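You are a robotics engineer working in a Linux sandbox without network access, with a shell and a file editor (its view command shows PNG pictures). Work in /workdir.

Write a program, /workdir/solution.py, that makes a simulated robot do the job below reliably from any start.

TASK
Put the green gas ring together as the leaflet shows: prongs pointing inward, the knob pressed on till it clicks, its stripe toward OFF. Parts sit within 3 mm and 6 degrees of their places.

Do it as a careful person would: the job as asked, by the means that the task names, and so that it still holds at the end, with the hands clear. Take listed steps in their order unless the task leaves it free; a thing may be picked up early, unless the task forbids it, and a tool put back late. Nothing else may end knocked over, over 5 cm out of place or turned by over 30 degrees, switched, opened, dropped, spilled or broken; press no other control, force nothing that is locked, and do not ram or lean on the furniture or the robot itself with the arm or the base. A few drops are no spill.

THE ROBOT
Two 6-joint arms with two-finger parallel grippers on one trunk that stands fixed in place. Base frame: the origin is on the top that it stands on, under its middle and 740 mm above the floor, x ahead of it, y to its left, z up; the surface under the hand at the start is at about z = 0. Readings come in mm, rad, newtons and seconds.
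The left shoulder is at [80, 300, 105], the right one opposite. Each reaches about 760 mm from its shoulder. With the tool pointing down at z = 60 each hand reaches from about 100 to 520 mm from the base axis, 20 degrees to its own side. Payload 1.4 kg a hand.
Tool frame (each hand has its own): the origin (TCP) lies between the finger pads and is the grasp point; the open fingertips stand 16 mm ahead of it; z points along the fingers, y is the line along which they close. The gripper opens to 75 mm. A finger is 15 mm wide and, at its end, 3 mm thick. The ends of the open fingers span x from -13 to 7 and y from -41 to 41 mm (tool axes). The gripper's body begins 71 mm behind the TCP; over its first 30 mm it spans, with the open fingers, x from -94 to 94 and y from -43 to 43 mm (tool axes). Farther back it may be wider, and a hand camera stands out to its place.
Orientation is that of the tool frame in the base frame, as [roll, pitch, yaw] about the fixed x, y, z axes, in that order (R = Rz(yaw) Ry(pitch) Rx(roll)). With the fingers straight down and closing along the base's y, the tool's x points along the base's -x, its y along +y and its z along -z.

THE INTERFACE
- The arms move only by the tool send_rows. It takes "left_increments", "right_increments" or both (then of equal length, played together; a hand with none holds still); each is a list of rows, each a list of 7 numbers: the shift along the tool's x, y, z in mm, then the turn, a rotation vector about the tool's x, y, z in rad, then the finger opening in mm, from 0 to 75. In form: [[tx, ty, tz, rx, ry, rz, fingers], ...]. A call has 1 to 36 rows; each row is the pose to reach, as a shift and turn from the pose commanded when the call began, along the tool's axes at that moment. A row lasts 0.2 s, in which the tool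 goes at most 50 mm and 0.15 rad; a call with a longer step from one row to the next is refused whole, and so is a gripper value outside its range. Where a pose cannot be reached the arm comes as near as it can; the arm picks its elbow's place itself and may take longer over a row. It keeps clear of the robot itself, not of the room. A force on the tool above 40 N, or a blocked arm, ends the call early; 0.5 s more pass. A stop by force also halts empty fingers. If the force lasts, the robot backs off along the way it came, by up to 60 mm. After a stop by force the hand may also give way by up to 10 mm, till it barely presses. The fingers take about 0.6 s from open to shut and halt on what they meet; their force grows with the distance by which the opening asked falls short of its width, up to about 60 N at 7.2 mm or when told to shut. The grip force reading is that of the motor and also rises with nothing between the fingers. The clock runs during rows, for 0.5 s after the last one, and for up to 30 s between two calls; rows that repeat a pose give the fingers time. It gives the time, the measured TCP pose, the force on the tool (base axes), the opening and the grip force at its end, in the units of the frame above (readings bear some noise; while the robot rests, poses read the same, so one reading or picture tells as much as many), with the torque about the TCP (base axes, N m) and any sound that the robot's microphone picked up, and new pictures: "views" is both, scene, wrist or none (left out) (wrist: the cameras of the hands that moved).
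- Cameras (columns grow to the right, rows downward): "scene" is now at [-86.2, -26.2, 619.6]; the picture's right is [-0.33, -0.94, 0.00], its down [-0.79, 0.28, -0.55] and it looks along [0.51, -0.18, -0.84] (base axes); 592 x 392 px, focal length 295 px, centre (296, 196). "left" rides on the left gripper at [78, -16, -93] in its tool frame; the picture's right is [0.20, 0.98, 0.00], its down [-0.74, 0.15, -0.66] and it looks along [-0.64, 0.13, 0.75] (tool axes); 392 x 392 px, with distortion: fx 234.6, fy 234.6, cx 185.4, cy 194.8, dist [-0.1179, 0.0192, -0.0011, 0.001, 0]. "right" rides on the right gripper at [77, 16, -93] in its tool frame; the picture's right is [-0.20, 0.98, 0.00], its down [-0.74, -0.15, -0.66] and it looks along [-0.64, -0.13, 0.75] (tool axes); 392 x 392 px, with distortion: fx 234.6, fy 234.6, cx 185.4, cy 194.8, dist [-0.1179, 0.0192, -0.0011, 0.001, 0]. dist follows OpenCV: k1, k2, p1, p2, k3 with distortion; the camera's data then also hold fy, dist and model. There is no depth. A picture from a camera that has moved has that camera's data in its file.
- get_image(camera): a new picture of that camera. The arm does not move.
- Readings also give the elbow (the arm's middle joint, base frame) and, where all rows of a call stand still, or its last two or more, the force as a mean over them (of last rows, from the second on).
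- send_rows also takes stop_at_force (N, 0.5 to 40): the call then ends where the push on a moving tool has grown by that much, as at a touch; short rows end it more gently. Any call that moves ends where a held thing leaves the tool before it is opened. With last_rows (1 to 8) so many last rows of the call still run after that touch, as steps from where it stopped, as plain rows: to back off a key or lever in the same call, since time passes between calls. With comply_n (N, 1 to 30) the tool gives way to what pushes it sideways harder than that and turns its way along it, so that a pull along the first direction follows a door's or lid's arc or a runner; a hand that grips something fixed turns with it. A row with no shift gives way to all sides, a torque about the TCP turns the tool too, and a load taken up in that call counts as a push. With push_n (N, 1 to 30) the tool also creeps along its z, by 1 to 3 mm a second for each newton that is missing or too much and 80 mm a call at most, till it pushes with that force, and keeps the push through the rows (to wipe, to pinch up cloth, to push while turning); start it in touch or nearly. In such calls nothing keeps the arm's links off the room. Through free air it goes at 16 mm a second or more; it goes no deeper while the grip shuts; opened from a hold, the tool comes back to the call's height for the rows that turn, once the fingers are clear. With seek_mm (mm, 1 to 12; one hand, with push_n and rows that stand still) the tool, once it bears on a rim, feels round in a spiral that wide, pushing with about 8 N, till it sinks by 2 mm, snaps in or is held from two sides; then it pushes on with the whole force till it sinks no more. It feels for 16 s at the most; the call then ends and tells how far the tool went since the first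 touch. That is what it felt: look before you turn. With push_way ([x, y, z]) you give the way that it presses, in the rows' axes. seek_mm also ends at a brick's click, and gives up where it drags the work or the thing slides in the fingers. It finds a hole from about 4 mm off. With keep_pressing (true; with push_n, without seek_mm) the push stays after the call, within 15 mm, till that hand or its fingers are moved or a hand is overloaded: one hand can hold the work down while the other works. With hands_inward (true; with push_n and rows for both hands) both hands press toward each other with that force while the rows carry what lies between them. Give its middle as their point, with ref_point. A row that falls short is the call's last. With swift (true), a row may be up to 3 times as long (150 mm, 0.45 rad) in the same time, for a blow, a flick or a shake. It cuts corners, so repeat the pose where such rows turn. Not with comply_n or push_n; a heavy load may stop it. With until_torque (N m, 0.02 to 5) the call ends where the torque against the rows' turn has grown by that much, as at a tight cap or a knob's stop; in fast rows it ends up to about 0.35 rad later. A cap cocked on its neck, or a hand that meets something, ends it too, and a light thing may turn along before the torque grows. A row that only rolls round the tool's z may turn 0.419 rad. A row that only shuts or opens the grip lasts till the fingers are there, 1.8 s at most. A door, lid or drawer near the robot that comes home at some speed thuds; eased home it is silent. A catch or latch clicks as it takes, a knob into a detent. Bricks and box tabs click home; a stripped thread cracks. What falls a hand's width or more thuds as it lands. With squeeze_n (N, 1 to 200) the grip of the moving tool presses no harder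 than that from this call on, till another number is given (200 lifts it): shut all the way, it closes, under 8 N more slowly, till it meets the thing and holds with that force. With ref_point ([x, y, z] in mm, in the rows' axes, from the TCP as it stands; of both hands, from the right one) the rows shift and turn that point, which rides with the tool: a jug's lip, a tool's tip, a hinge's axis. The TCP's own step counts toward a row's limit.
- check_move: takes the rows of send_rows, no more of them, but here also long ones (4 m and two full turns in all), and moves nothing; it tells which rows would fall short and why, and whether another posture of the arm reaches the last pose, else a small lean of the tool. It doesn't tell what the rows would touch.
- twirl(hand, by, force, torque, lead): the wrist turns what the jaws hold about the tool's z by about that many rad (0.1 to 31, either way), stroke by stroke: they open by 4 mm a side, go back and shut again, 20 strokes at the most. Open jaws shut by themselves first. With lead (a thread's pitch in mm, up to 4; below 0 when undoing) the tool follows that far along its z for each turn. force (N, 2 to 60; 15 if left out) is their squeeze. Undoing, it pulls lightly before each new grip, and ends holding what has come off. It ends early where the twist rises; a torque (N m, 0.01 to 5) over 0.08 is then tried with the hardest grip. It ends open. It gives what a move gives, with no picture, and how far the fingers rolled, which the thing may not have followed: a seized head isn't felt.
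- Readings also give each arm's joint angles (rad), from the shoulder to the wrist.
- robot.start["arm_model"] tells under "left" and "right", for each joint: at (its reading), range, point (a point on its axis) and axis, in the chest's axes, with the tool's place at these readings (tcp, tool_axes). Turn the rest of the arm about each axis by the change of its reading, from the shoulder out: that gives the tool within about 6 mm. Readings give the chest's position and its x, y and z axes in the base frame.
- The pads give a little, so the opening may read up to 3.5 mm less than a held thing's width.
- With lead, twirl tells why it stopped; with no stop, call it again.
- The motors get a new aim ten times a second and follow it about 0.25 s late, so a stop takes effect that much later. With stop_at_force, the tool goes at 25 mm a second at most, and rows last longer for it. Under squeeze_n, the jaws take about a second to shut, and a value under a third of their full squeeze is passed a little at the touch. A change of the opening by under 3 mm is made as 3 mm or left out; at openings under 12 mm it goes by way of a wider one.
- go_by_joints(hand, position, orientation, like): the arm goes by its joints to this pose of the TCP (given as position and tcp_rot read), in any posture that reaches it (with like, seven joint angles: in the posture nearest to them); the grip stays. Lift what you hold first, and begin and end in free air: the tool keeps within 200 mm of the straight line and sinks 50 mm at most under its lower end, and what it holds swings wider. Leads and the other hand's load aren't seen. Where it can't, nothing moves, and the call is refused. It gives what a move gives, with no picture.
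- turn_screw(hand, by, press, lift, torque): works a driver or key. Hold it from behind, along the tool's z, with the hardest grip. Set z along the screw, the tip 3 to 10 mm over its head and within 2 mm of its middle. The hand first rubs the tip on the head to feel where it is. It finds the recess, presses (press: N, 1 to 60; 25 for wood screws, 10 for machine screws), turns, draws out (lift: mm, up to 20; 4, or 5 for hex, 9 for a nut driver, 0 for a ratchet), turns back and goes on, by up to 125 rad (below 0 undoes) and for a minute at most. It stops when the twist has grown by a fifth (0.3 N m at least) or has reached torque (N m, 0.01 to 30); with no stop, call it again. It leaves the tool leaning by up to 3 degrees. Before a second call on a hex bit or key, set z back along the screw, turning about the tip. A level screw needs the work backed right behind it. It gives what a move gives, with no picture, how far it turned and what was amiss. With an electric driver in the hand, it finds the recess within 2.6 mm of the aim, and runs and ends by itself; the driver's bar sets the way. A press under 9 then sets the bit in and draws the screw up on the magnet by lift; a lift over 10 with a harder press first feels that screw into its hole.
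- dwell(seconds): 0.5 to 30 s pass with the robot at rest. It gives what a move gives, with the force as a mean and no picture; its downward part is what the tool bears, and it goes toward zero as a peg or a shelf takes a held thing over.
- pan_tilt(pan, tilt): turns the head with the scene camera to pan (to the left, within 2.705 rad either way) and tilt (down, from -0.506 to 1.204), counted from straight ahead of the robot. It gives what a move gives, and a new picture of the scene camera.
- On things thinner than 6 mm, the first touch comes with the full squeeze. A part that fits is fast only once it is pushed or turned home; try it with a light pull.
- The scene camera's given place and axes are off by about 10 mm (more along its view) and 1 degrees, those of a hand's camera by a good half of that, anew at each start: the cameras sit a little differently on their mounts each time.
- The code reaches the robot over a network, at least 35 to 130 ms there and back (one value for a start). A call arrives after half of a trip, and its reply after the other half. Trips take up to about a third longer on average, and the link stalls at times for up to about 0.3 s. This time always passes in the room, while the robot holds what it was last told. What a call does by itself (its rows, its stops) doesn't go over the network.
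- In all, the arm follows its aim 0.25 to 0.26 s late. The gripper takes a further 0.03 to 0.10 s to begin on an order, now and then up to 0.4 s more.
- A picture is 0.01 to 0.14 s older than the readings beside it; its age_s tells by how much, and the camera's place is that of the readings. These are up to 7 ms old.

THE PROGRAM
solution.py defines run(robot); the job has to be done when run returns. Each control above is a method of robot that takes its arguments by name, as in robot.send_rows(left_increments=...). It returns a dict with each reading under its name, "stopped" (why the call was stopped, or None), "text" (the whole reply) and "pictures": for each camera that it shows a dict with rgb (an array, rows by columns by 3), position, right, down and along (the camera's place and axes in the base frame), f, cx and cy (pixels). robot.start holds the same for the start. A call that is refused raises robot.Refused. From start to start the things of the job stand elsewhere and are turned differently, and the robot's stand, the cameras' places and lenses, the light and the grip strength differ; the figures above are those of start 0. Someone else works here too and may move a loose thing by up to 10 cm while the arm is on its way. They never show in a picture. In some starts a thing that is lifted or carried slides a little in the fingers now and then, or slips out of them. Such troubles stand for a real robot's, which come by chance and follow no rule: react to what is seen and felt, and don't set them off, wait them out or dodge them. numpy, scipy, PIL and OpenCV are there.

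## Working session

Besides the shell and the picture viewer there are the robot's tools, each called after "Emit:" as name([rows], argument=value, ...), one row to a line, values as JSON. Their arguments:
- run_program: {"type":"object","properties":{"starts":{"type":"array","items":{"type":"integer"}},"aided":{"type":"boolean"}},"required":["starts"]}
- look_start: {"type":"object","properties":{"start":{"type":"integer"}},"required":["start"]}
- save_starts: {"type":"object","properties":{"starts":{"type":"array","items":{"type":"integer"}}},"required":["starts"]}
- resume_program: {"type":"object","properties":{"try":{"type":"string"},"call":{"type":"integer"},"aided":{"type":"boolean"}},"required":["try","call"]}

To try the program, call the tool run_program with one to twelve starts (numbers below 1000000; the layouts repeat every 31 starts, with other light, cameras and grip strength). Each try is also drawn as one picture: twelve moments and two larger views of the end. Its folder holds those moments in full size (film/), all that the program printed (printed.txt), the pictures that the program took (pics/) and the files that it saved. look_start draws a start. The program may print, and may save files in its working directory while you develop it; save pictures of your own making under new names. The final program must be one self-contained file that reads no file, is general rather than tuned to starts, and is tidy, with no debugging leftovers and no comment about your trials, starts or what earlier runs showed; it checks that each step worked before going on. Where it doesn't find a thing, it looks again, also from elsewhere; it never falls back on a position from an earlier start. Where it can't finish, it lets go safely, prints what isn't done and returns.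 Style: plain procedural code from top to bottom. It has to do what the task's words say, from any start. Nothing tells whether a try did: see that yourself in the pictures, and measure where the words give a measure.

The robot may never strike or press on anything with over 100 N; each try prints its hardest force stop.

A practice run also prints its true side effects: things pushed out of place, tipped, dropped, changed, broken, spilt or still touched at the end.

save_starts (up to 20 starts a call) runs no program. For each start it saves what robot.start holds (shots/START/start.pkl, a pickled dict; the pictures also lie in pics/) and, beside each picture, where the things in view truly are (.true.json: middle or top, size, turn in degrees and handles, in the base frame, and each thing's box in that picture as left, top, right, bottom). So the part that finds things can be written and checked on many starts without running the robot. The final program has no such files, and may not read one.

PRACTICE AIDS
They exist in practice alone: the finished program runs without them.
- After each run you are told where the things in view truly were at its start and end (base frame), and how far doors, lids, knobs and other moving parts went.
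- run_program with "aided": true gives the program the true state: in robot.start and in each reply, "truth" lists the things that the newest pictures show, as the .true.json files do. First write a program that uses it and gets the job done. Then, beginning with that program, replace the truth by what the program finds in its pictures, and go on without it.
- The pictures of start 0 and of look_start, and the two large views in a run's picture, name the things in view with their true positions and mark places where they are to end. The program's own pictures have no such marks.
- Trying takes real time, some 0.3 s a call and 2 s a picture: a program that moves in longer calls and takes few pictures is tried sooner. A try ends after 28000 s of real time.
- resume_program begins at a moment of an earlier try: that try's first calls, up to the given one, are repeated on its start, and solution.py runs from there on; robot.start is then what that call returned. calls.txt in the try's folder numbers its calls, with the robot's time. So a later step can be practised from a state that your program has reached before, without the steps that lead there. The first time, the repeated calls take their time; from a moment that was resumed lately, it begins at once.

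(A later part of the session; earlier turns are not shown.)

```bash
cd /workdir; cat src/k_a_prong.py src/k_hand.py
```

```text
# ---------------------------------------------------------------------------
# How a prong sits in the fingers. The camera sees it edge on, where only its corners show how far it has slid
# ---------------------------------------------------------------------------

SLID, STRAYED, PITCHED = np.meshgrid(np.arange(-3, 22.1, 0.5), np.arange(-4, 4.1, 0.5), np.arange(-6, 6.1, 0.5) * DEG, indexing="ij")
SLIDES = SLID[:, 0, 0]
CORNER_WEIGHTS = (3.5, 3.5, 1.5, 2, 2, 1.5, 1.5)
CORNER_X, CORNER_Z = np.meshgrid(np.arange(-10, 10.1, 0.5), np.arange(-28, 9.1, 0.5), indexing="ij")


def bell(*deviations):
    return np.exp(-0.5 * sum(d * d for d in deviations))


def corner_map(shot, T, slid, k, rim):
    """The log odds that corner k of the prong at T (camera frame) is shifted by CORNER_X and CORNER_Z; None if it is hidden.

    A corner shows as a step in brightness across the prong's thickness, with even iron on its inner side.
    """
    corner, lowered = PRONG_OUTLINE[k], T @ pose(-slid * UP)
    eye = inv(lowered)[[0, 2], 3]
    ends = [PRONG_OUTLINE[(k + s) % 7] for s in (-1, 1)
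            if unit(eye - corner) @ (s * unit(PRONG_OUTLINE[(k + s) % 7] - corner)[::-1] * [1, -1]) > 0.08]
    across = np.linspace(-2, 2, 5)
    across = across[~hidden(apply(lowered, [(corner[0], y, corner[1]) for y in across]), apply(lowered, shape_of("prong")["triangles"]))]
    if not ends or len(across) < 2:
        return None
    x, z = corner[0] + CORNER_X, corner[1] + CORNER_Z
    if corner[1] == 0:
        x, z = x + 0.6 * np.sign(corner[0]) * np.clip(rim - z, -1, 1), np.maximum(z, rim)
    X = apply(T, np.stack(np.broadcast_arrays(x[..., None], across, z[..., None]), -1)).reshape(-1, 3)
    seen = np.float32(~hidden(X, shot["fingers"]) & in_picture(shot, X)).reshape(-1, len(across))
    uv, ways = project(shot, X), [np.diff(project(shot, apply(lowered, [(p[0], 0, p[1]) for p in (corner, end)])), axis=0) for end in ends]

    def profile(way, pixels):
        colours = sample(shot["smooth"], uv[:, None] + unit(way) * pixels[:, None]).reshape(*seen.shape, len(pixels), 3)
        return (colours * seen[..., None, None]).sum(1) / np.maximum(seen.sum(1), 1)[:, None, None]

    inside = np.array([profile(way, np.linspace(1.6, np.clip(norm(way[0]) - 1.2, 1.7, 7), 5)) for way in ways])
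    tone = np.log((inside.mean((0, 2)) + 4) / (shot["iron"] + 4))
    over = profile(max(ways, key=norm), np.arange(-2.25, 2.3, 0.75))
    steps = ((over[:, 2:] - over[:, :-2]) ** 2).sum(2)
    merit = (bell(np.maximum(tone.mean(1) - 0.3, 0) / 0.15, (tone[:, 2] - tone[:, 0]) / 0.15)
             * steps[:, 2] / (steps[:, 2] + 4 * inside.var(2).sum(2).mean(0) + 100) * steps[:, 2] / (steps.max(1) + 1e-6))
    merit = gaussian_filter(maximum_filter(merit.reshape(x.shape), (1, 2)), 0.7)
    return np.minimum(seen.sum(1) / 3, 1).reshape(x.shape) * np.log((0.1 + merit) / 0.3)


def slide_evidence(shot, T, pad, slid, rim):
    """The log odds that a picture gives to each way of sitting in the fingers."""
    fingers = moved(fingers_shape(shot["opening"]), inv(mount(shot["hand"])))
    smooth = cv2.GaussianBlur(shot["rgb"].astype(np.float32), (0, 0), 0.5)
    on_fingers = above_gripper() & ~widened(np.uint8(~covered(shot, fingers, np.eye(4), 0)), 3)
    shot = dict(shot, free=above_gripper(), fingers=fingers["triangles"], smooth=smooth, iron=np.median(smooth[on_fingers], axis=0))
    total = np.zeros(SLID.shape)
    for k, (x, z) in enumerate(PRONG_OUTLINE - pad[[0, 2]]):
        if (odds := corner_map(shot, T, slid, k, rim)) is not None:
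            cells = [2 * (STRAYED + z * PITCHED - CORNER_X.min()), 2 * (-SLID - x * PITCHED - CORNER_Z.min())]
            total += CORNER_WEIGHTS[k] * map_coordinates(odds, cells, order=1, mode="nearest")
    return total


def begin_prong(held):
    """Takes the prong's present pose in the fingers as the one from which its slide is counted."""
    held.update(gripped=held["pose"], slid=0.0, chances=bell(SLIDES + 0.5), evidence=None, sure=True)


def follow_prong(shot, held, seat):
    """Updates where the prong sits in the fingers, over a seat (camera frame). What has been felt there outweighs pictures."""
    T, pad = inv(mount(shot["hand"])) @ held["gripped"], apply(inv(held["gripped"]), 10 * UP)
    evidence = slide_evidence(shot, T, pad, held["slid"], SOCKET_DEPTH - (inv(seat) @ T)[2, 3])
    held["looks"] += 1
    loosened = np.maximum(SLID, 0) + held["loosened"]
    usual = bell(STRAYED / (0.5 + 0.05 * loosened), PITCHED / (0.5 + 0.09 * loosened) / DEG)
    usual /= usual.sum((1, 2), keepdims=True)
    before = gaussian_filter(held["chances"] / held["chances"].sum(), 0.6)
    further = np.cumsum(before) / np.cumsum(before).sum()
    before = bell(SLIDES) if held["felt"] else before + (0.2 if held["looks"] < 3 else 0.04) * further
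    chances = before * (usual * np.exp(evidence)).sum((1, 2))
    near = bell((SLIDES - SLIDES[gaussian_filter(chances, 2).argmax()]) / 2.5) * chances
    slid = near @ SLIDES / near.sum()
    if held["evidence"] is not None and abs(slid - held["slid"]) < 2:
        evidence = (evidence + held["evidence"]) / 2
    weights = bell((SLID - slid) / 0.7) * usual * np.exp(evidence)
    strayed, pitched = (np.average(values, weights=weights) for values in (STRAYED, PITCHED))
    shift = pose(pad + [strayed, 0, -slid], ry(pitched)) @ pose(-pad)
    held.update(pose=held["gripped"] @ shift, slid=slid, chances=chances, evidence=evidence,
                sure=chances[np.abs(SLIDES - slid) < 3].sum() > 0.9 * chances.sum())
    trace("   prong", slid, shift[0, 3], pitched / DEG, held["sure"])


# ---------------------------------------------------------------------------
# Taking a part and putting it down, by what the hand's camera shows
# ---------------------------------------------------------------------------

SHIVER = np.array([0.6, 1.3, -1.3, 1.1, 1.1, 1.1]) * DEG
HOVER, KNOB_PUSH = 4.5, 30
ASIDE = [(0, 0), (0, 0), (2.2, 0), (-2.2, 0), (0, 2), (0, -2)]


def shiver(hand, poses, strengths):
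    """Moves through poses with shivering joints, which undoes their friction; their sag is aimed off."""
    aims = []
    for i, (T, strength) in enumerate(zip(poses, strengths)):
        q = np.clip(joints_for(hand, T) + now["sag"][hand], LOWEST, HIGHEST)
        swing = SHIVER * np.minimum(1, np.minimum(q - LOWEST, HIGHEST - q) / np.abs(SHIVER))
        aims.append(forward(hand, q - (-1) ** i * strength * swing * np.clip(fold_gap(hand, q, span(hand)) / 15, 0.4, 1)))
    move(hand, line(now["aim"][hand], aims[0])[:-1] + aims)


def settle(hand, T, mm=0.8, point=(0, 0, 0)):
    """Brings a point of the tool to its place at T with a dying shiver, and learns the sag. False if it stays far off."""
    sag, strengths = now["sag"][hand], np.r_[0, np.linspace(0.9, 0.1, 14), 0, 0]
    for _ in range(4):
        shiver(hand, [T] * len(strengths), strengths)
        now["sag"][hand] = np.clip(now["sag"][hand] + 0.5 * (joints_for(hand, T) - joints(hand)), -1.2 * DEG, 1.2 * DEG)
        miss = apply(T, point) - apply(tool(hand), point)
        trace("     settle", miss, now["sag"][hand] / DEG * [1, 1, 1, DEG, DEG, DEG], leeway(joints_for(hand, T)))
        if norm(miss * [1, 1, 0.4]) < mm:
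            return True
    if norm(miss) > 4.5:
        now["sag"][hand] = sag
    return norm(miss) < 4.5


def slide(hand, shift, mm=4.0):
    """Shifts the tool in a straight line from where it is aimed."""
    T = true_tool(hand, inverse(hand, now["aim"][hand]))
    aims = [aim_for(hand, U) for U in line(T, pose(shift) @ T, mm)]
    move(hand, aims + aims[-1:])


def rack_near(shot, T):
    """The rack's slots look alike: this is T, or a place one slot along that fits the picture clearly better."""
    def merit(y):
        fit = locate(shot, loaded("rack"), inv(camera_of(shot)) @ T @ pose([0, y, 0]), spread(6, 6, 4, 1, 1, 2.5), tries=2)
        return (fit["merit"] if fit else 0) + 0.05 * (y == 0)

    return T @ pose([0, max((0, SLOT_PITCH, -SLOT_PITCH), key=merit), 0])


def see_base(shot, base, afresh=False):
    """Where the stove or the rack is, as this picture shows it. If that is ill known, its own edges have to show clearly."""
    shot, slot = without_load(shot), "stove" if base == "stove" else "loose"
    if base == "rack":
        suppose(slot, rack_near(shot, where("rack")), on_table(6, 2.5))
    if base == "rack" or afresh:
        fit = sight_standing(shot, slot, loaded(base, weight=0.2), 0.4)
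    else:
        fit = sight_standing(shot, slot, loaded(base), 0.23)
    if fit is None:
        raise Lost(base)
    note(base, place_of(slot))
    return camera_of(shot) @ fit["pose"]


def see_thing(shot, name, mm):
    """Where a part is, as this picture shows it, if it is within about mm of where it was."""
    site = things[name]
    if site["on"]:
        return see_base(shot, site["on"]) @ site["pose"]
    tilt, turn = (0.4, 1.5) if name in PRONGS else (0.001, 0.1 if kind_of(name)["round"] else 2 * mm)
    suppose("loose", site["pose"], spread(mm, mm, 3, tilt, tilt, turn))
    fit = sight_standing(shot, "loose", shape_of(name), 0.25 if name in PRONGS else 0.3 + 0.025 * mm)
    if fit is None:
        raise Lost(name)
    note(name, pose([*place_of("loose")[:2, 3], site["pose"][2, 3]], place_of("loose")[:3, :3]))
    if name == "knob" and turned_round(shot, fit["pose"]):
        raise Lost(name)
    return camera_of(shot) @ fit["pose"]


def turned_round(shot, T):
    """Whether the knob at T (camera frame) shows its stripe at the wrong end of the fin."""
    points = np.array([[[(s * x, y, 26.9) for y in np.linspace(-2.5, 2.5, 7)] for x in range(5, 13)] for s in (1, -1)])
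    grey = sample(brightness(shot, shape_of("knob"), 0.6), project(shot, apply(T, points)).reshape(16, 7, 2))
    stripe, plain = np.median(grey.max(1).reshape(2, 8), axis=1)
    return stripe < plain and unit(inv(T)[:3, 3] - 26.9 * UP)[2] > 0.35


def holding(hand):
    return reading(hand, "gripper_width") > 0.45 * now["held"][hand]["grip"]["width"]


def edge_on(held):
    return held["grip"]["width"] == PRONG_THICKNESS


def see_held(hand, site, pressed=False):
    """Updates where the part sits in the hand, and gives the pose of the site under it, from a new picture."""
    held, shot, blockers = now["held"][hand], snap(hand), []
    if not holding(hand):
        raise Setback(f"the {held['name']} has left the fingers")
    base = see_base(shot, site["on"]) if site["on"] else np.eye(4)
    behind = inv(camera_of(shot)) @ base
    if not edge_on(held):
        if site["on"]:
            own = apply(inv(mount(hand)) @ held["pose"], held["shape"]["triangles"])
            shot["free"] = shot["free"] & ~lined(shot, loaded(site["on"]), behind, [own])
            blockers = [apply(behind, loaded(site["on"])["triangles"])]
        follow_part(shot, held, blockers, pressed)
    elif site["on"]:
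        follow_prong(shot, held, behind @ site["pose"])
    return base @ site["pose"]


def follow_part(shot, held, blockers, pressed):
    """Fits the held part where it was in the fingers and farther off; it has slid if that explains the picture better."""
    hand = shot["hand"]
    doubt = held["doubt"] + (in_fingers(held, 0.5, 0.7) if pressed else in_fingers(held, 0.15, 0.15))
    wide = doubt + in_fingers(held, 0.8, 3.5) + spread(0, 0, 5, 0, 0, 0)
    fit, slid = (locate(shot, held["shape"], inv(mount(hand)) @ held["pose"], covariance, blockers) for covariance in (doubt, wide))
    trace("   held", held["name"], *[f["share"] if f else None for f in (fit, slid)])
    if slid and slid["merit"] > max(0.45, fit["share"] + 0.03 if fit else 0):
        trace("SLID", held["name"], twist_to(inv(mount(hand)) @ held["pose"], slid["pose"]))
        fit, doubt = slid, wide
    if fit and fit["merit"] > 0.35:
        held.update(pose=mount(hand) @ fit["pose"], doubt=np.linalg.inv(np.linalg.inv(doubt) + 0.5 * fit["information"]))


def in_fingers(held, mm, degrees):
    """The covariance of a held part's pose, which the pads leave free mainly within their plane."""
    A = adjoint(inv(held["pose"]))
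    across, twist = min(mm, 0.6), min(degrees, 2.5 if held["name"] == "dish" else 1.0)
    return A @ spread(mm, across, mm, twist, degrees, twist) @ A.T


def approach(name, site, choices):
    """Goes to look at a part from above the first of these legs' grips that the robot finds in reach; or gives None."""
    for leg in choices[:8]:
        hand, grip = leg["hand"], leg["grip"]
        park(other(hand))
        set_fingers(hand, grip["opening"])
        hold, leave = (in_room(s) @ pose(R=rz(turn)) @ grip["pose"]
                       for s, turn in ((things[name], leg["turn"]), (site, leg["last_turn"])))
        near = pose(rise_at(name, things[name], grip)) @ hold
        inward = pose(4 * unit((foot(hand) - hold[:3, 3]) * [1, 1, 0]) - 2 * UP)
        if (can_stand(hand, pose(rise_at(name, site, grip)) @ leave, leave)
                and travel(hand, raised(hand, joints_for(hand, near), 35), [aim_for(hand, T) for T in (near, inward @ hold)])):
            return leg
        now["failed grips"].append((hand, grip))
    if len(now["failed grips"]) > 40:
        raise Setback(f"no way to take the {name}")
    return None


def take(name, leg, site):
    hand, grip = leg["hand"], pose(R=rz(leg["turn"])) @ leg["grip"]["pose"]
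    T, rise = where(name), rise_at(name, things[name], leg["grip"])
    for _ in range(4):
        settle(hand, pose(rise) @ T @ grip, 0.8)
        T = see_thing(snap(hand), name, 3)
        miss = twist_to(pose(rise) @ T @ grip, tool(hand))
        if norm(miss[:2]) < 1.2 and norm(miss[3:]) < 1.2 * DEG:
            break
    for _ in range(3):
        shift = (T @ grip)[:3, 3] - tool(hand)[:3, 3]
        if abs(shift[2]) > 0.6:
            slide(hand, shift * [0, 0, 1])
    for _ in range(3):
        T = see_thing(snap(hand), name, 1.5)
        off = twist_to(tool(hand), T @ grip)
        trace("grip", name, off)
        if norm(off[:3]) < 2.4 or norm(off[:3]) > 10:
            break
        settle(hand, T @ grip, 1.2)
    if norm(off[:3]) > 3.5:
        raise Setback(f"the fingers do not come round the {name}")
    set_fingers(hand, 0)
    width = reading(hand, "gripper_width")
    if width < 1.4 or abs(width - leg["grip"]["width"]) > 3.8:
        raise Lost(name)
    inside = nudge(np.eye(4), off * [1, 0, 1, 0, 1, name == "knob" and leg["grip"]["width"] > 20]) @ inv(grip)
    source = things[name]
    held = now["held"][hand] = dict(name=name, shape=shape_of(name), grip=leg["grip"], pose=inside, target=site,
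                                    sites=[site, source] if source["on"] else [site], snaps=now["snaps"],
                                    slid=0.0, sure=True, felt=False, looks=0, loosened=0.0 if source["on"] else 8.0)
    held["doubt"] = in_fingers(held, 1.2, 1.5)
    if edge_on(held):
        begin_prong(held)
    forget(name)
    slide(hand, rise + 3 * UP)
    see_held(hand, source)


def slid_by(held):
    return (inv(held["pose"]) - held["grip"]["pose"])[2, 3]


def hangs_loose(held):
    """Whether a prong has slid so far that it may have swung round in the fingers."""
    return edge_on(held) and slid_by(held) > 15


def carry(hand, site):
    """Brings the held part over a site and gives its place there, turned as suits the arm."""
    held = now["held"][hand]
    name, grip = held["name"], dict(held["grip"], pose=inv(held["pose"]))
    held["felt"] = False
    park(other(hand))
    for _, turn in stances(hand, name, site, [grip], 0)[0][:8]:
        seat = site["pose"] @ pose(R=rz(turn))
        hold = in_room(dict(site, pose=seat)) @ grip["pose"]
        near = pose(rise_at(name, site, grip)) @ hold
        if travel(hand, raised(hand, joints_for(hand, near), 25), [aim_for(hand, T) for T in (near, hold)]):
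            return dict(site, pose=seat)
    raise Setback(f"no way to carry the {name}")


def see_miss(hand, site, pressed=False):
    """The site's pose and how far the held part is from it, as a new picture shows them."""
    seat = see_held(hand, site, pressed)
    return seat, twist_to(seat, tool(hand) @ now["held"][hand]["pose"])


def hover(hand, seat, point, mm):
    """Settles the held part at a point in the seat's frame."""
    inside = now["held"][hand]["pose"]
    return settle(hand, seat @ pose(point) @ inv(inside), mm, inside[:3, 3])


def creep(hand, seat, start, end):
    """Shivers the held part from one point in the seat's frame to another; gives how far from the seat the readings have it."""
    inside = now["held"][hand]["pose"]
    points = [start] * 3 + list(np.linspace(start, end, int(np.clip(abs(end[2] - start[2]) / 0.9, 2, 24)))) + [end] * 3
    shiver(hand, [seat @ pose(point) @ inv(inside) for point in points], [0.6] * (len(points) - 3) + [0.4, 0.2, 0])
    return twist_to(seat, tool(hand) @ inside)


def feel_length(hand, seat, height):
    """Lowers the prong's foot from that height onto the seat's rim, which tells for sure how far it has slid."""
    held = now["held"][hand]
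    hover(hand, seat, [-7, 3.5, height], 2)
    press(hand, 2)
    slid = twist_to(seat, tool(hand) @ held["gripped"])[2] - KINDS["prong"]["entry"]
    trace("FELT", slid, held["slid"])
    slide(hand, (8 if slid > -6 else 24) * UP)
    if slid > -6:
        held.update(pose=held["gripped"] @ pose(-slid * UP), felt=True, loosened=held["loosened"] + max(slid, 0))
        begin_prong(held)
    return slid > -6


def line_up(hand, site):
    """Holds the part just over its place. Gives the place's pose, and whether the part has got there."""
    held = now["held"][hand]
    low = kind_of(held["name"])["entry"] + HOVER
    for look in range(8):
        seat, miss = see_miss(hand, site)
        trace("align", held["name"], miss)
        if held["slid"] > 5:
            if not feel_length(hand, seat, low + 5):
                break
        elif abs(miss[2] - low) < 4 and norm(miss[:2]) < 1.2 + 0.3 * look and norm(miss[3:] * [1, 1, 0.5]) < (0.7 + 0.2 * look) * DEG:
            return seat, True
        elif miss[2] > low + 22 or norm(miss[:2]) > 5 or (look < 2 and miss[2] > low + 5 and not held["sure"]):
            hover(hand, seat, (low + 12) * UP, 3)
        elif not hover(hand, seat, low * UP, 1.2):
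            break
    return seat, False


def press(hand, force, **options):
    """Lowers the tool till it pushes straight down with that force."""
    T = tool(hand)
    way = twist_to(aim_for(hand, T), aim_for(hand, pose(-UP) @ T))[:3]
    call("send_rows", **rows_to(hand, [now["aim"][hand]] * (3 if options else 14)), push_n=force,
         push_way=list(map(float, way)), **options)
    trace("press", now["reading"]["text"].split("\n"), reading(hand, "contact_force"))
    take_aim(hand)


def let_go(hand, site):
    held = now["held"].pop(hand)
    grip = held["grip"]
    set_fingers(hand, min(grip["opening"], grip["width"] + (14 if grip["width"] < 60 else 7)))
    note(held["name"], site["pose"], site["on"])
    if grip["width"] == LEG_WIDTH:
        slide(hand, -18 * tool(hand)[:3, 2])
    slide(hand, (grip["clear"] + 2 - 0.7 * max(slid_by(held), 0)) * UP)


def goes_home(hand, site, seat):
    """Shivers the part into its seat, and presses the knob till it clicks. False if it stays on the rim or does not click."""
    held = now["held"][hand]
    entry = kind_of(held["name"])["entry"]
    miss = (entry + HOVER) * UP
    for depth in (entry - 8, -3):
        miss = creep(hand, seat, miss[:3], [*miss[:2], depth])
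        trace("sink", held["name"], miss)
        if miss[2] > entry - 2:
            break
    if held["name"] == "knob" and miss[2] < 6.5:
        for options in ({"seek_mm": 3}, {}):
            press(hand, KNOB_PUSH, **options)
            if now["snaps"] > held["snaps"]:
                trace("after", "knob", np.zeros(6))
                return True
    if not edge_on(held):
        _, miss = see_miss(hand, site, True)
    trace("after", held["name"], miss)
    return held["name"] != "knob" and miss[2] < 0.45 * entry + 0.5 and norm(miss[:2]) < 6.5 and norm(miss[3:5]) < 7 * DEG


def put(hand, site):
    """Sets the held part down. On the stove or rack it is aimed a little aside after misses."""
    site, held = carry(hand, site), now["held"][hand]
    if not site["on"]:
        see_held(hand, site)
        settle(hand, pose(8 * UP) @ site["pose"] @ inv(held["pose"]), 3)
        press(hand, 2)
        return let_go(hand, site)
    for attempt, aside in enumerate(ASIDE):
        seat, there = line_up(hand, site)
        if there and goes_home(hand, site, seat @ pose([*aside, 0])):
            return let_go(hand, site)
        stuck = twist_to(seat, tool(hand) @ held["pose"])[:3]
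        free = creep(hand, seat, stuck, stuck + (kind_of(held["name"])["entry"] + HOVER) * UP)
        held.update(loosened=held["loosened"] + 1.5, evidence=None)
        if attempt and hangs_loose(held):
            break
        if edge_on(held) and attempt in (0, 3):
            feel_length(hand, seat, free[2])
    raise Setback(f"the {held['name']} does not go into its place")


def see_placed(shot, name, site):
    """The fit of a part at a site on the stove or rack, with how far it is from there; None if that is out of sight."""
    base = inv(camera_of(shot)) @ see_base(shot, site["on"])
    blockers = [apply(base, loaded(site["on"], name)["triangles"])]
    fit = locate(shot, shape_of(name), base @ site["pose"], spread(2, 2, 3, 3, 3, 0.1 if kind_of(name)["round"] else 4), blockers)
    if fit is None or fit["amount"] < 25:
        return None
    fit["miss"] = twist_to(base @ site["pose"], fit["pose"])
    trace("placed", name, fit["share"], int(fit["amount"]), fit["miss"])
    return fit


def check_placed(name, shot):
    """Makes sure that a part sits as it should, looking from elsewhere as long as there is doubt."""
    site, fits = things[name], []
    for look in range(3):
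        shot = shot if shot and not look else look_at_site(name, site)
        if shot and (fit := see_placed(shot, name, site)):
            if fit["share"] > 0.33 and np.abs(fit["miss"][:3]).max() < 3 and norm(fit["miss"][3:5]) < 5 * DEG:
                return
            fits.append(fit)
    if len(fits) < 2:
        return
    best = max(fits, key=lambda fit: fit["share"])
    if best["share"] < 0.33:
        raise Lost(name)
    note(name, nudge(site["pose"], best["miss"] * [1, 1, 1, 0, 0, 0]), site["on"])
    if site["on"] == "stove":
        now["amiss"].add(name)
    raise Setback(f"the {name} does not sit right")
```

```bash
cd /workdir; cat src/l_find.py
```

```text
# ---------------------------------------------------------------------------
# Finding things: the head's camera suggests places, and a hand's camera confirms them
# ---------------------------------------------------------------------------

# Against the table, as logarithms: the least and most brightness, and the least and most of blue over red.
LOOKS = {"dish": (-1.3, -0.2, 0.15, 0.8), "ring": (-1.2, 0.3, -2.0, -0.45), "head": (-0.4, 0.6, -0.03, 0.12),
         "cap": (-1.5, -0.35, -0.06, 0.1), "knob": (-2.2, -0.45, -0.06, 0.12)}


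def robot_balls(eye):
    """The mast's foot and both arms with their loads, but for the lower arm that carries this camera."""
    balls = [(-30, 0, 0, 45)]
    for hand in SIDE:
        (shoulder, elbow, wrist, roller), T = links(hand, joints(hand))
        base = foot(hand) * [1, 1, 0]
        balls += [(*(base + [x, y, 0]), 16) for x in (-18, 0, 18) for y in range(-84, 85, 14)]
        balls += [(*p, 34) for p in np.linspace(base + 20 * UP, shoulder, 5)]
        balls += [(*p, r) for p, r in zip(np.linspace(shoulder, elbow, 12), np.linspace(34, 54, 12))]
        if hand != eye:
            balls += [(*p, 38) for p in [*np.linspace(elbow, wrist, 10), roller]]
            balls += [(*apply(T, ball[:3]), max(ball[3], 18)) for ball in carried_balls(hand)]
    return np.array(balls)


def beside_robot(shot, camera):
    mask, balls = np.zeros(shot["rgb"].shape[:2], np.uint8), robot_balls(shot.get("hand"))
    for X, radius in zip(apply(inv(camera), balls[:, :3]), balls[:, 3]):
        if X[2] > max(radius, 0.45 * norm(X)):
            cv2.circle(mask, tuple(project(shot, X).round().astype(int)), int(radius * shot["f"] / X[2]), 1, -1)
    return mask == 0


def close_shot(hand):
    shot = without_load(snap(hand))
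    return dict(shot, camera=camera_of(shot), free=shot["free"] & beside_robot(shot, camera_of(shot)))


def survey():
    """Pictures of the whole table from the hands and the head, with the arms folded, each time another way, and then upright."""
    folded, shots = folded_posture((OUTWARD, 0.0, -0.6, 0.6)[now["surveys"] % 4]), []
    now["surveys"] += 1
    for postures in ([folded], [folded_posture(BACKWARD), upright_posture(BACKWARD)]):
        for hand, q in product(SIDE, postures):
            rest(hand, q)
        shots = shots or [close_shot(hand) for hand in SIDE]
        for pan in (-0.75, 0.0, 0.75):
            shot = dict(call("pan_tilt", pan=pan, tilt=0.95)["pictures"]["scene"])
            shot["camera"] = pose(shot["position"], np.array([shot["right"], shot["down"], shot["along"]]).T)
            shots.append(dict(shot, free=beside_robot(shot, shot["camera"])))
    return shots[::-1]


def look_at(point, distance=240, along=np.zeros(3)):
    """A picture of a point from the nearest hand that can see it, each time from somewhere else; or None."""
    now["looks"] += 1
    for hand in sorted(SIDE, key=lambda h: norm(point - foot(h)) + 200 * (h in now["held"])):
        if viewpoints(hand, point, distance):
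            park(other(hand))
            calibrate(hand)
            if any(travel(hand, q) for q in viewpoints(hand, point, distance, now["looks"], along)[:8]):
                return close_shot(hand)
    return None


def look_at_site(name, site):
    """A close picture of a part's site; a prong is seen face on."""
    T = in_room(site)
    return look_at(apply(T, [0, 0, 20]), 190, T[:3, 1] * (name in PRONGS))


def calibrate(hand):
    """Learns the camera's mount from the fingers, and the joints' offsets from unlike views of the stove."""
    if hand in now["calibrated"]:
        return
    for opening in (20, 75):
        set_fingers(hand, opening)
        sight_fingers(snap(hand))
    seen = []
    for q in viewpoints(hand, apply(where("stove"), [-20, 0, 60]), 210, now["looks"]):
        if len(seen) < 3 and all(abs(q[5] - p[5]) > 0.6 for p in seen) and travel(hand, q):
            see_base(snap(hand), "stove", afresh=True)
            seen.append(q)
    now["calibrated"].add(hand)


def settled_fit(shot, shape, T, covariance):
    """The fit of a shape near T (base frame), with its pose put back flat on the table."""
    fit = locate(shot, shape, inv(shot["camera"]) @ T, covariance, tries=3)
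    if fit:
        U = shot["camera"] @ fit["pose"]
        eye, middle = shot["camera"][:3, 3], U[:3, 3]
        fit["place"] = flat(*(eye + (middle - eye) * eye[2] / (eye[2] - middle[2]))[:2], yaw_of(U))
    return fit


def stove_in(shot, thorough):
    """The stove's fit in a picture from the head, or None. It is sought near what looks green, or all over the table."""
    centre, radius = np.array([300.0, 0.0]), 700
    if not thorough:
        places = grid_round(centre, radius, 6) + 30 * UP
        X = apply(inv(shot["camera"]), places)
        u, v = project(shot, X[in_picture(shot, X)]).round().astype(int).T
        red, green, blue = np.log(shot["rgb"][v, u] + 4.0).T
        greens = places[in_picture(shot, X)][(green - red > 0.3) & (green - blue > 0) & (green - blue < 0.4)]
        if (greens[:, 0] < 600).sum() < 8:
            return None
        centre, radius = np.median(greens[greens[:, 0] < 600], axis=0), 230
    found = scan(shot, loaded("stove"), centre, radius, np.arange(-75, 76, 5) * DEG, 6)
    fits = [settled_fit(shot, loaded("stove"), T, spread(8, 8, 8, 1.5, 1.5, 3)) for _, T in found]
    return max([fit for fit in fits if fit and fit["share"] > 0.5], key=evidence, default=None)


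def evidence(fit):
    return fit["share"] * min(fit["amount"], 120)


def find_stove():
    """Finds the stove and, the first time, what stands round it."""
    shots = survey()
    fits = [fit for shot in shots if (fit := stove_in(shot, False))] or [fit for shot in shots if (fit := stove_in(shot, True))]
    if not fits:
        raise Lost("stove")
    T = max(fits, key=evidence)["place"]
    trace("  stove", [int(100 * f["share"]) for f in fits])
    note("stove", T)
    suppose("stove", T, on_table(14, 2))
    if "frame" not in room:
        room["frame"] = T
        find_leaflet(shots)
        for names in (["rack"], list(LOOKS)):
            for _, name, place in best_apart([s for shot in shots for s in spot(shot, names, T[:3, 3], 560)]):
                note(name, place)
        widen_fence()
    now["lost"].discard("stove")
    if shot := look_at(apply(T, [-20, 0, 60])):
        see_base(shot, "stove", afresh=True)


def find_leaflet(shots):
    """Makes the leaflet behind the stove an obstacle; if it cannot be made out, all the room where it might stand."""
    stove, found = where("stove"), []
    for shot in shots:
        for score, T in scan(shot, BASES["leaflet"], apply(stove, [190, 0, 0]), 190, yaw_of(stove) + np.arange(-18, 19, 3) * DEG, 7)[:2]:
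            fit = settled_fit(shot, BASES["leaflet"], T, spread(5, 5, 6, 1, 1, 2))
            if fit and score > 0.41 and fit["share"] > 0.62:
                found.append((score * fit["share"], fit["place"]))
    if found:
        note_leaflet(max(found, key=lambda f: f[0])[1], 25)
    else:
        obstacles["leaflet"], room["back"] = leaning_box(stove @ pose([135, 0, 0]), -330, 330), 150
    widen_fence()


def note_leaflet(T, pad):
    things["leaflet"] = dict(pose=T, on=None)
    obstacles["leaflet"] = leaning_box(T @ pose([-pad, 0, 0]), -210 - pad, 210 + pad)
    room["back"] = (inv(room["frame"]) @ T)[0, 3]


def measure_leaflet():
    now["lost"].discard("leaflet")
    if "leaflet" in things and (shot := look_at(apply(where("leaflet"), [20, 0, 40]), 340)):
        suppose("loose", where("leaflet"), on_table(14, 1.5))
        fit = sight_standing(shot, "loose", BASES["leaflet"], 0.5)
        trace("  leaflet", fit and fit["share"], where("leaflet")[:2, 3], place_of("loose")[:2, 3])
        if fit:
            note_leaflet(place_of("loose"), 8)


def widen_fence():
    """Sets the fence round all places that the kit has been seen at."""
    room["kit"] += [apply(where(name), circle(radius_of(name), 0, 8)) for name in things if name in obstacles and name != "leaflet"]
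    sideways = apply(inv(room["frame"]), np.vstack(room["kit"]))[:, 1]
    fence(room["frame"], room["back"], min(sideways.min(), -300), max(sideways.max(), 300))


def unlikeness(shot, name, T):
    """How far the colours on and round a part at T (camera frame) are from those of that part on the bare table."""
    body = covered(shot, shape_of(name), T, 0).astype(np.uint8)
    size = np.sqrt(body.sum())
    inside = ~widened(1 - body, 1) & shot["free"]
    around = widened(body, int(3 + size / 6)) & ~widened(body, int(2 + size / 20)) & shot["free"]
    if inside.sum() < 0.4 * body.sum() or around.sum() < 8:
        return 1.0
    colours = np.log(shot["rgb"] + 4.0)
    table = np.median(colours[around], axis=0)
    part, near = np.median(colours[inside], axis=0) - table, colours[around] - table
    darkest, brightest, reddest, bluest = LOOKS[name]

    def beyond(value, low, high):
        return max(low - value, value - high, 0)

    return (0.6 * np.mean((np.abs(near.mean(1)) > 0.25) | (np.ptp(near, axis=1) > 0.12))
            + 0.3 * beyond(part.mean(), darkest, brightest) + 2 * beyond(part[2] - part[0], reddest, bluest)
            + 2 * beyond(table[0] - table[2], -0.14, 0.18))


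def spot(shot, names, centre, radius):
    """(rating, name, pose) for the places where a picture seems to show one of these things on the table."""
    shot, view = dict(shot), inv(shot["camera"])
    for name, site in things.items():
        if name in obstacles and name not in names and site["on"] not in names and (name not in LOOKS or site["on"]):
            shot["free"] = shot["free"] & ~covered(shot, shape_of(name), view @ where(name), 2)
    fixed = [obstacles[name] for name in ("stove", "leaflet", "wall", "mast's foot", *SIDE)]
    found = []
    for name in names:
        shape = loaded(name) if name == "rack" else shape_of(name)
        yaws, step = {"rack": (np.arange(0, 360, 12), 8), "knob": (np.arange(0, 360, 45), 4)}.get(name, ([0], 4))
        for _, T in scan(shot, shape, centre, radius, np.multiply(yaws, DEG), step):
            fit = settled_fit(shot, shape, T, spread(step, step, 4, 1, 1, 180 / len(yaws) if len(yaws) > 1 else 0.1))
            if fit and name == "knob" and turned_round(shot, fit["pose"]):
                fit = settled_fit(shot, shape, fit["place"] @ pose(R=rz(np.pi)), spread(2, 2, 4, 1, 1, 8))
            if fit and gaps(fit["place"][None, :3, 3] + 30 * UP, 0, fixed).min() > -25:
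                whole = visible_edges(shot, shape, fit["pose"], cropped=False)["weight"].sum()
                rating = fit["share"] * min(1, 0.3 + fit["amount"] / whole)
                found.append((rating - (unlikeness(shot, name, fit["pose"]) if name in LOOKS else 0), name, fit["place"]))
    return sorted([sighting for sighting in found if sighting[0] > 0.25], key=lambda sighting: -sighting[0])


def best_apart(sightings):
    """The best sighting of each thing, where no better one of another thing lies."""
    best = []
    for rating, name, T in sorted(sightings, key=lambda sighting: -sighting[0]):
        if all(name != n and norm((T - U)[:3, 3]) > 0.9 * (radius_of(name) + radius_of(n)) for _, n, U in best):
            best.append((rating, name, T))
    return best


def rivals(name):
    """The things that are looked for together, so that none is taken for another."""
    held = [h["name"] for h in now["held"].values()]
    return [name] if name == "rack" else [n for n in LOOKS if n not in held and (n == name or not on_stove(n))]


def places_to_look(name):
    """Where it was last; what new pictures suggest; what the arms hide from the head; and then all round the stove."""
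    stove, last = where("stove")[:3, 3], now["last place"].get(name)
    if last is not None:
        yield from (last, last)
    shots = survey()
    sightings = [s for shot in shots for s in spot(shot, rivals(name), stove, 620)]
    yield from [T[:3, 3] for rating, n, T in best_apart(sightings) if n == name and rating > 0.4]
    eye = shots[0]["camera"][:3, 3]
    hidden_places = [eye + (foot(hand) * [1, 1, 0] + z * UP - eye) * eye[2] / (eye[2] - z) for hand in SIDE for z in (150, 350)]
    places = [p for p in hidden_places if norm(p - stove) < 560] + [T[:3, 3] for _, n, T in sightings if n == name][:4]
    places += sorted(grid_round(stove, 520, 170), key=lambda p: norm(p - (stove if last is None else last)))
    for i, place in enumerate(places):
        if gaps(place[None], 0, [obstacles["wall"]])[0] > 80 and all(norm(place - p) > 60 for p in places[:i]):
            yield place


def found_at(name, site):
    """Looks for a part at a site on the stove."""
    for _ in range(2):
        shot = look_at_site(name, site)
        fit = shot and see_placed(shot, name, site)
        if fit and fit["share"] > 0.42 and norm(fit["miss"][:2]) < 4 and fit["miss"][2] < 10:
            now["lost"].discard(name)
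            note(name, site["pose"], site["on"])
            check_placed(name, shot)
            return True
    return False


def find(name):
    """Searches for the rack or a loose part till a hand's camera shows it clearly."""
    if name in ORDER[:4] and norm((now["last place"].get(name, np.inf) - where("stove")[:3, 3])[:2]) < 25:
        if found_at(name, dict(pose=kind_of(name)["seats"][0], on="stove")):
            return
    for place in places_to_look(name):
        for _ in range(3):
            shot = look_at(place)
            sightings = best_apart(spot(shot, rivals(name), place, 260)) if shot else []
            trace("  spot", name, " ".join(f"{n} {r:.2f}" for r, n, _ in sightings))
            for rating, n, T in sightings:
                if rating > 0.46 and (n == name or n not in things or norm((where(n) - T)[:3, 3]) < 140):
                    note(n, T)
                    now["lost"].discard(n)
            if name not in now["lost"]:
                return widen_fence()
            place = next((T[:3, 3] for _, n, T in sightings if n == name), None)
            if place is None:
                break
    raise Setback(f"the {name} is nowhere to be seen")


# ---------------------------------------------------------------------------
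# Finding a prong that may lie anyhow, by its dark outline in pictures from several sides
# ---------------------------------------------------------------------------

PRONG_MIDDLE = np.array([4.0, 0.0, 42.0])
PRONG_POINTS = np.array([(x, 0, z) for x, z in product(np.arange(-8, 50, 5.3), np.arange(2.5, 68, 5.25))
                         if cv2.pointPolygonTest(np.float32(PRONG_OUTLINE), (x, z), True) > 1]) - PRONG_MIDDLE


def iron_map(shot):
    """1 where a picture is about as dark and colourless as the fingers, 0 where a known thing explains that, else -1."""
    colours = np.log(cv2.GaussianBlur(shot["rgb"].astype(np.float32), (0, 0), 0.7) + 10)
    fingers = above_gripper() & covered(shot, fingers_shape(shot["opening"]), inv(mount(shot["hand"])), 0)
    dark, usual = (np.median(colours[pixels], axis=0) for pixels in (fingers, shot["free"]))
    iron = np.clip(((dark + usual).mean() / 2 - colours.mean(2)) / 0.15, -1, 1)
    iron = np.minimum(iron, np.clip((0.2 - np.ptp(colours - dark, axis=2)) / 0.06, -1, 1))
    for name in set(things) & set(obstacles) - {"stove", "rack", "dish"}:
        iron[covered(shot, shape_of(name), inv(shot["camera"]) @ where(name), 4) & (iron > 0)] = 0
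    return np.float32(iron * shot["free"])


def iron_at(shot, iron, points):
    return cv2.remap(iron, np.float32(project(shot, apply(inv(shot["camera"]), points))), None, cv2.INTER_LINEAR)


def outlined_prongs(shots, place):
    """Unlike poses near a place in which a prong covers much iron in all these pictures and sinks into nothing."""
    rng, maps, height_over = np.random.default_rng(0), [iron_map(shot) for shot in shots], relief("", pose(place))
    grid = grid_round(place, 150, 4)[:, None] + np.arange(2, 130, 4)[:, None] * UP
    seeds = grid[sum(iron_at(shot, cv2.dilate(iron, np.ones((3, 3))), grid) for shot, iron in zip(shots, maps)) > 1.5]
    seeds = seeds[height_over(seeds) > -10]
    if len(seeds) < 10:
        return []

    def rate(middles, turns, blur):
        R = turns.as_matrix()
        points, total = middles[:, None] + PRONG_POINTS @ R.transpose(0, 2, 1), 0
        for shot, iron in zip(shots, maps):
            facing = np.abs((R[:, :, 1] * unit(middles - shot["camera"][:3, 3])).sum(1))
            total += (0.3 + facing) * np.maximum(iron_at(shot, cv2.GaussianBlur(iron, (0, 0), blur), points).mean(1), -0.5)
        return total + 0.15 * np.clip(height_over(points.reshape(-1, 3)), -10, 0).reshape(len(R), -1).mean(1)

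    middles, turns = rng.choice(seeds, 30000), Rotation.random(30000, rng)
    for keep, size in ((600, 4), (300, 3), (150, 2), (80, 1.4), (60, 1), (40, 0.6)):
        best = np.argsort(-rate(middles, turns, size))[:keep].repeat(30)
        jitter = size * rng.normal(size=(len(best), 6)) * (np.arange(len(best)) % 30 > 0)[:, None]
        middles, turns = middles[best] + jitter[:, :3], Rotation.from_rotvec(2.5 * DEG * jitter[:, 3:]) * turns[best]
        best = np.arange(0, len(best), 30) + rate(middles, turns, size).reshape(-1, 30).argmax(1)
        middles, turns = middles[best], turns[best]
    ratings, chosen = rate(middles, turns, 1), []
    for i in np.argsort(-ratings)[:(ratings > 0.5).sum()]:
        if all(norm(middles[i] - middles[j]) + 40 * (turns[i] * turns[j].inv()).magnitude() > 8 for j in chosen):
            chosen.append(i)
    trace("  outlined", len(seeds), ratings[chosen[:5]])
    return [pose(middles[i], turns[i].as_matrix()) @ pose(-PRONG_MIDDLE) for i in chosen[:5]]


def measured_prong(shots, T):
    """How well the edges in these pictures agree with a prong near T, and the pose that they give together."""
    shape, noise = moved(shape_of("prong"), pose(-PRONG_MIDDLE)), spread(1.3, 1.3, 1.3, 1, 1, 1)
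    T = T @ pose(PRONG_MIDDLE)
    for size in (4, 3, 2, 1.3):
        fits = [locate(shot, shape, inv(shot["camera"]) @ T, spread(*[size] * 6), tries=3) for shot in shots]
        information, pull = np.linalg.inv(spread(*[3 * size] * 6)), np.zeros(6)
        for shot, fit in zip(shots, fits):
            if fit and fit["share"] > 0.3:
                weight = fit["information"] @ np.linalg.inv(np.eye(6) + noise @ fit["information"])
                information, pull = information + weight, pull + weight @ twist_to(T, shot["camera"] @ fit["pose"])
        T = nudge(T, np.linalg.solve(information, pull))
    merits = sorted(fit["merit"] if fit else 0 for fit in fits)
    trace("  measured", np.array(merits), T[:3, 3], T[2, :3])
    return (merits[-1] + merits[-2]) / 2 + 0.2 * merits[0], T @ pose(-PRONG_MIDDLE)


def note_prong(name, T):
    """Records a prong as standing in a slot or socket, or else as lying at T."""
    now["lost"].discard(name)
    for site in free_sites():
        miss = twist_to(in_room(site), T)
        if norm(miss[:3]) < 9 and norm(miss[3:]) < 12 * DEG:
            note(name, site["pose"], site["on"])
            return check_placed(name, None)
    normal, middle = T[:3, 1] * np.sign(T[2, 1]), apply(T, PRONG_MIDDLE)
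    for height in np.add((0, PLATE_TOP), PRONG_THICKNESS / 2):
        if normal[2] > np.cos(5 * DEG) and abs(middle[2] - height) < 5:
            T = pose([*middle[:2], height], rot(np.cross(normal, UP)) @ T[:3, :3]) @ pose(-PRONG_MIDDLE)
    note(name, T)


def find_prong(name):
    last = now["last place"][name]
    for place in [last, *sorted(grid_round(last, 260, 170), key=lambda p: norm(p - last))]:
        level = PLATE_TOP * (gaps(place[None], 0, [obstacles["stove"]])[0] < 30)
        obstacles[name, "perhaps"] = box(pose(place), [-70, -70, 0], [70, 70, level + 65])
        shots = [look_at(place + (level + 20) * UP, 230, rz(now["looks"] * 60 * DEG)[:, 0]) for _ in range(3)]
        shots = [shot for shot in shots if shot]
        found = [measured_prong(shots, T) for T in outlined_prongs(shots, place)] if len(shots) > 1 else []
        merit, T = max(found, key=lambda f: f[0], default=(0, None))
        if merit > 0.45:
            return note_prong(name, T)
    raise Hopeless(f"the {name} has fallen out of sight")
```

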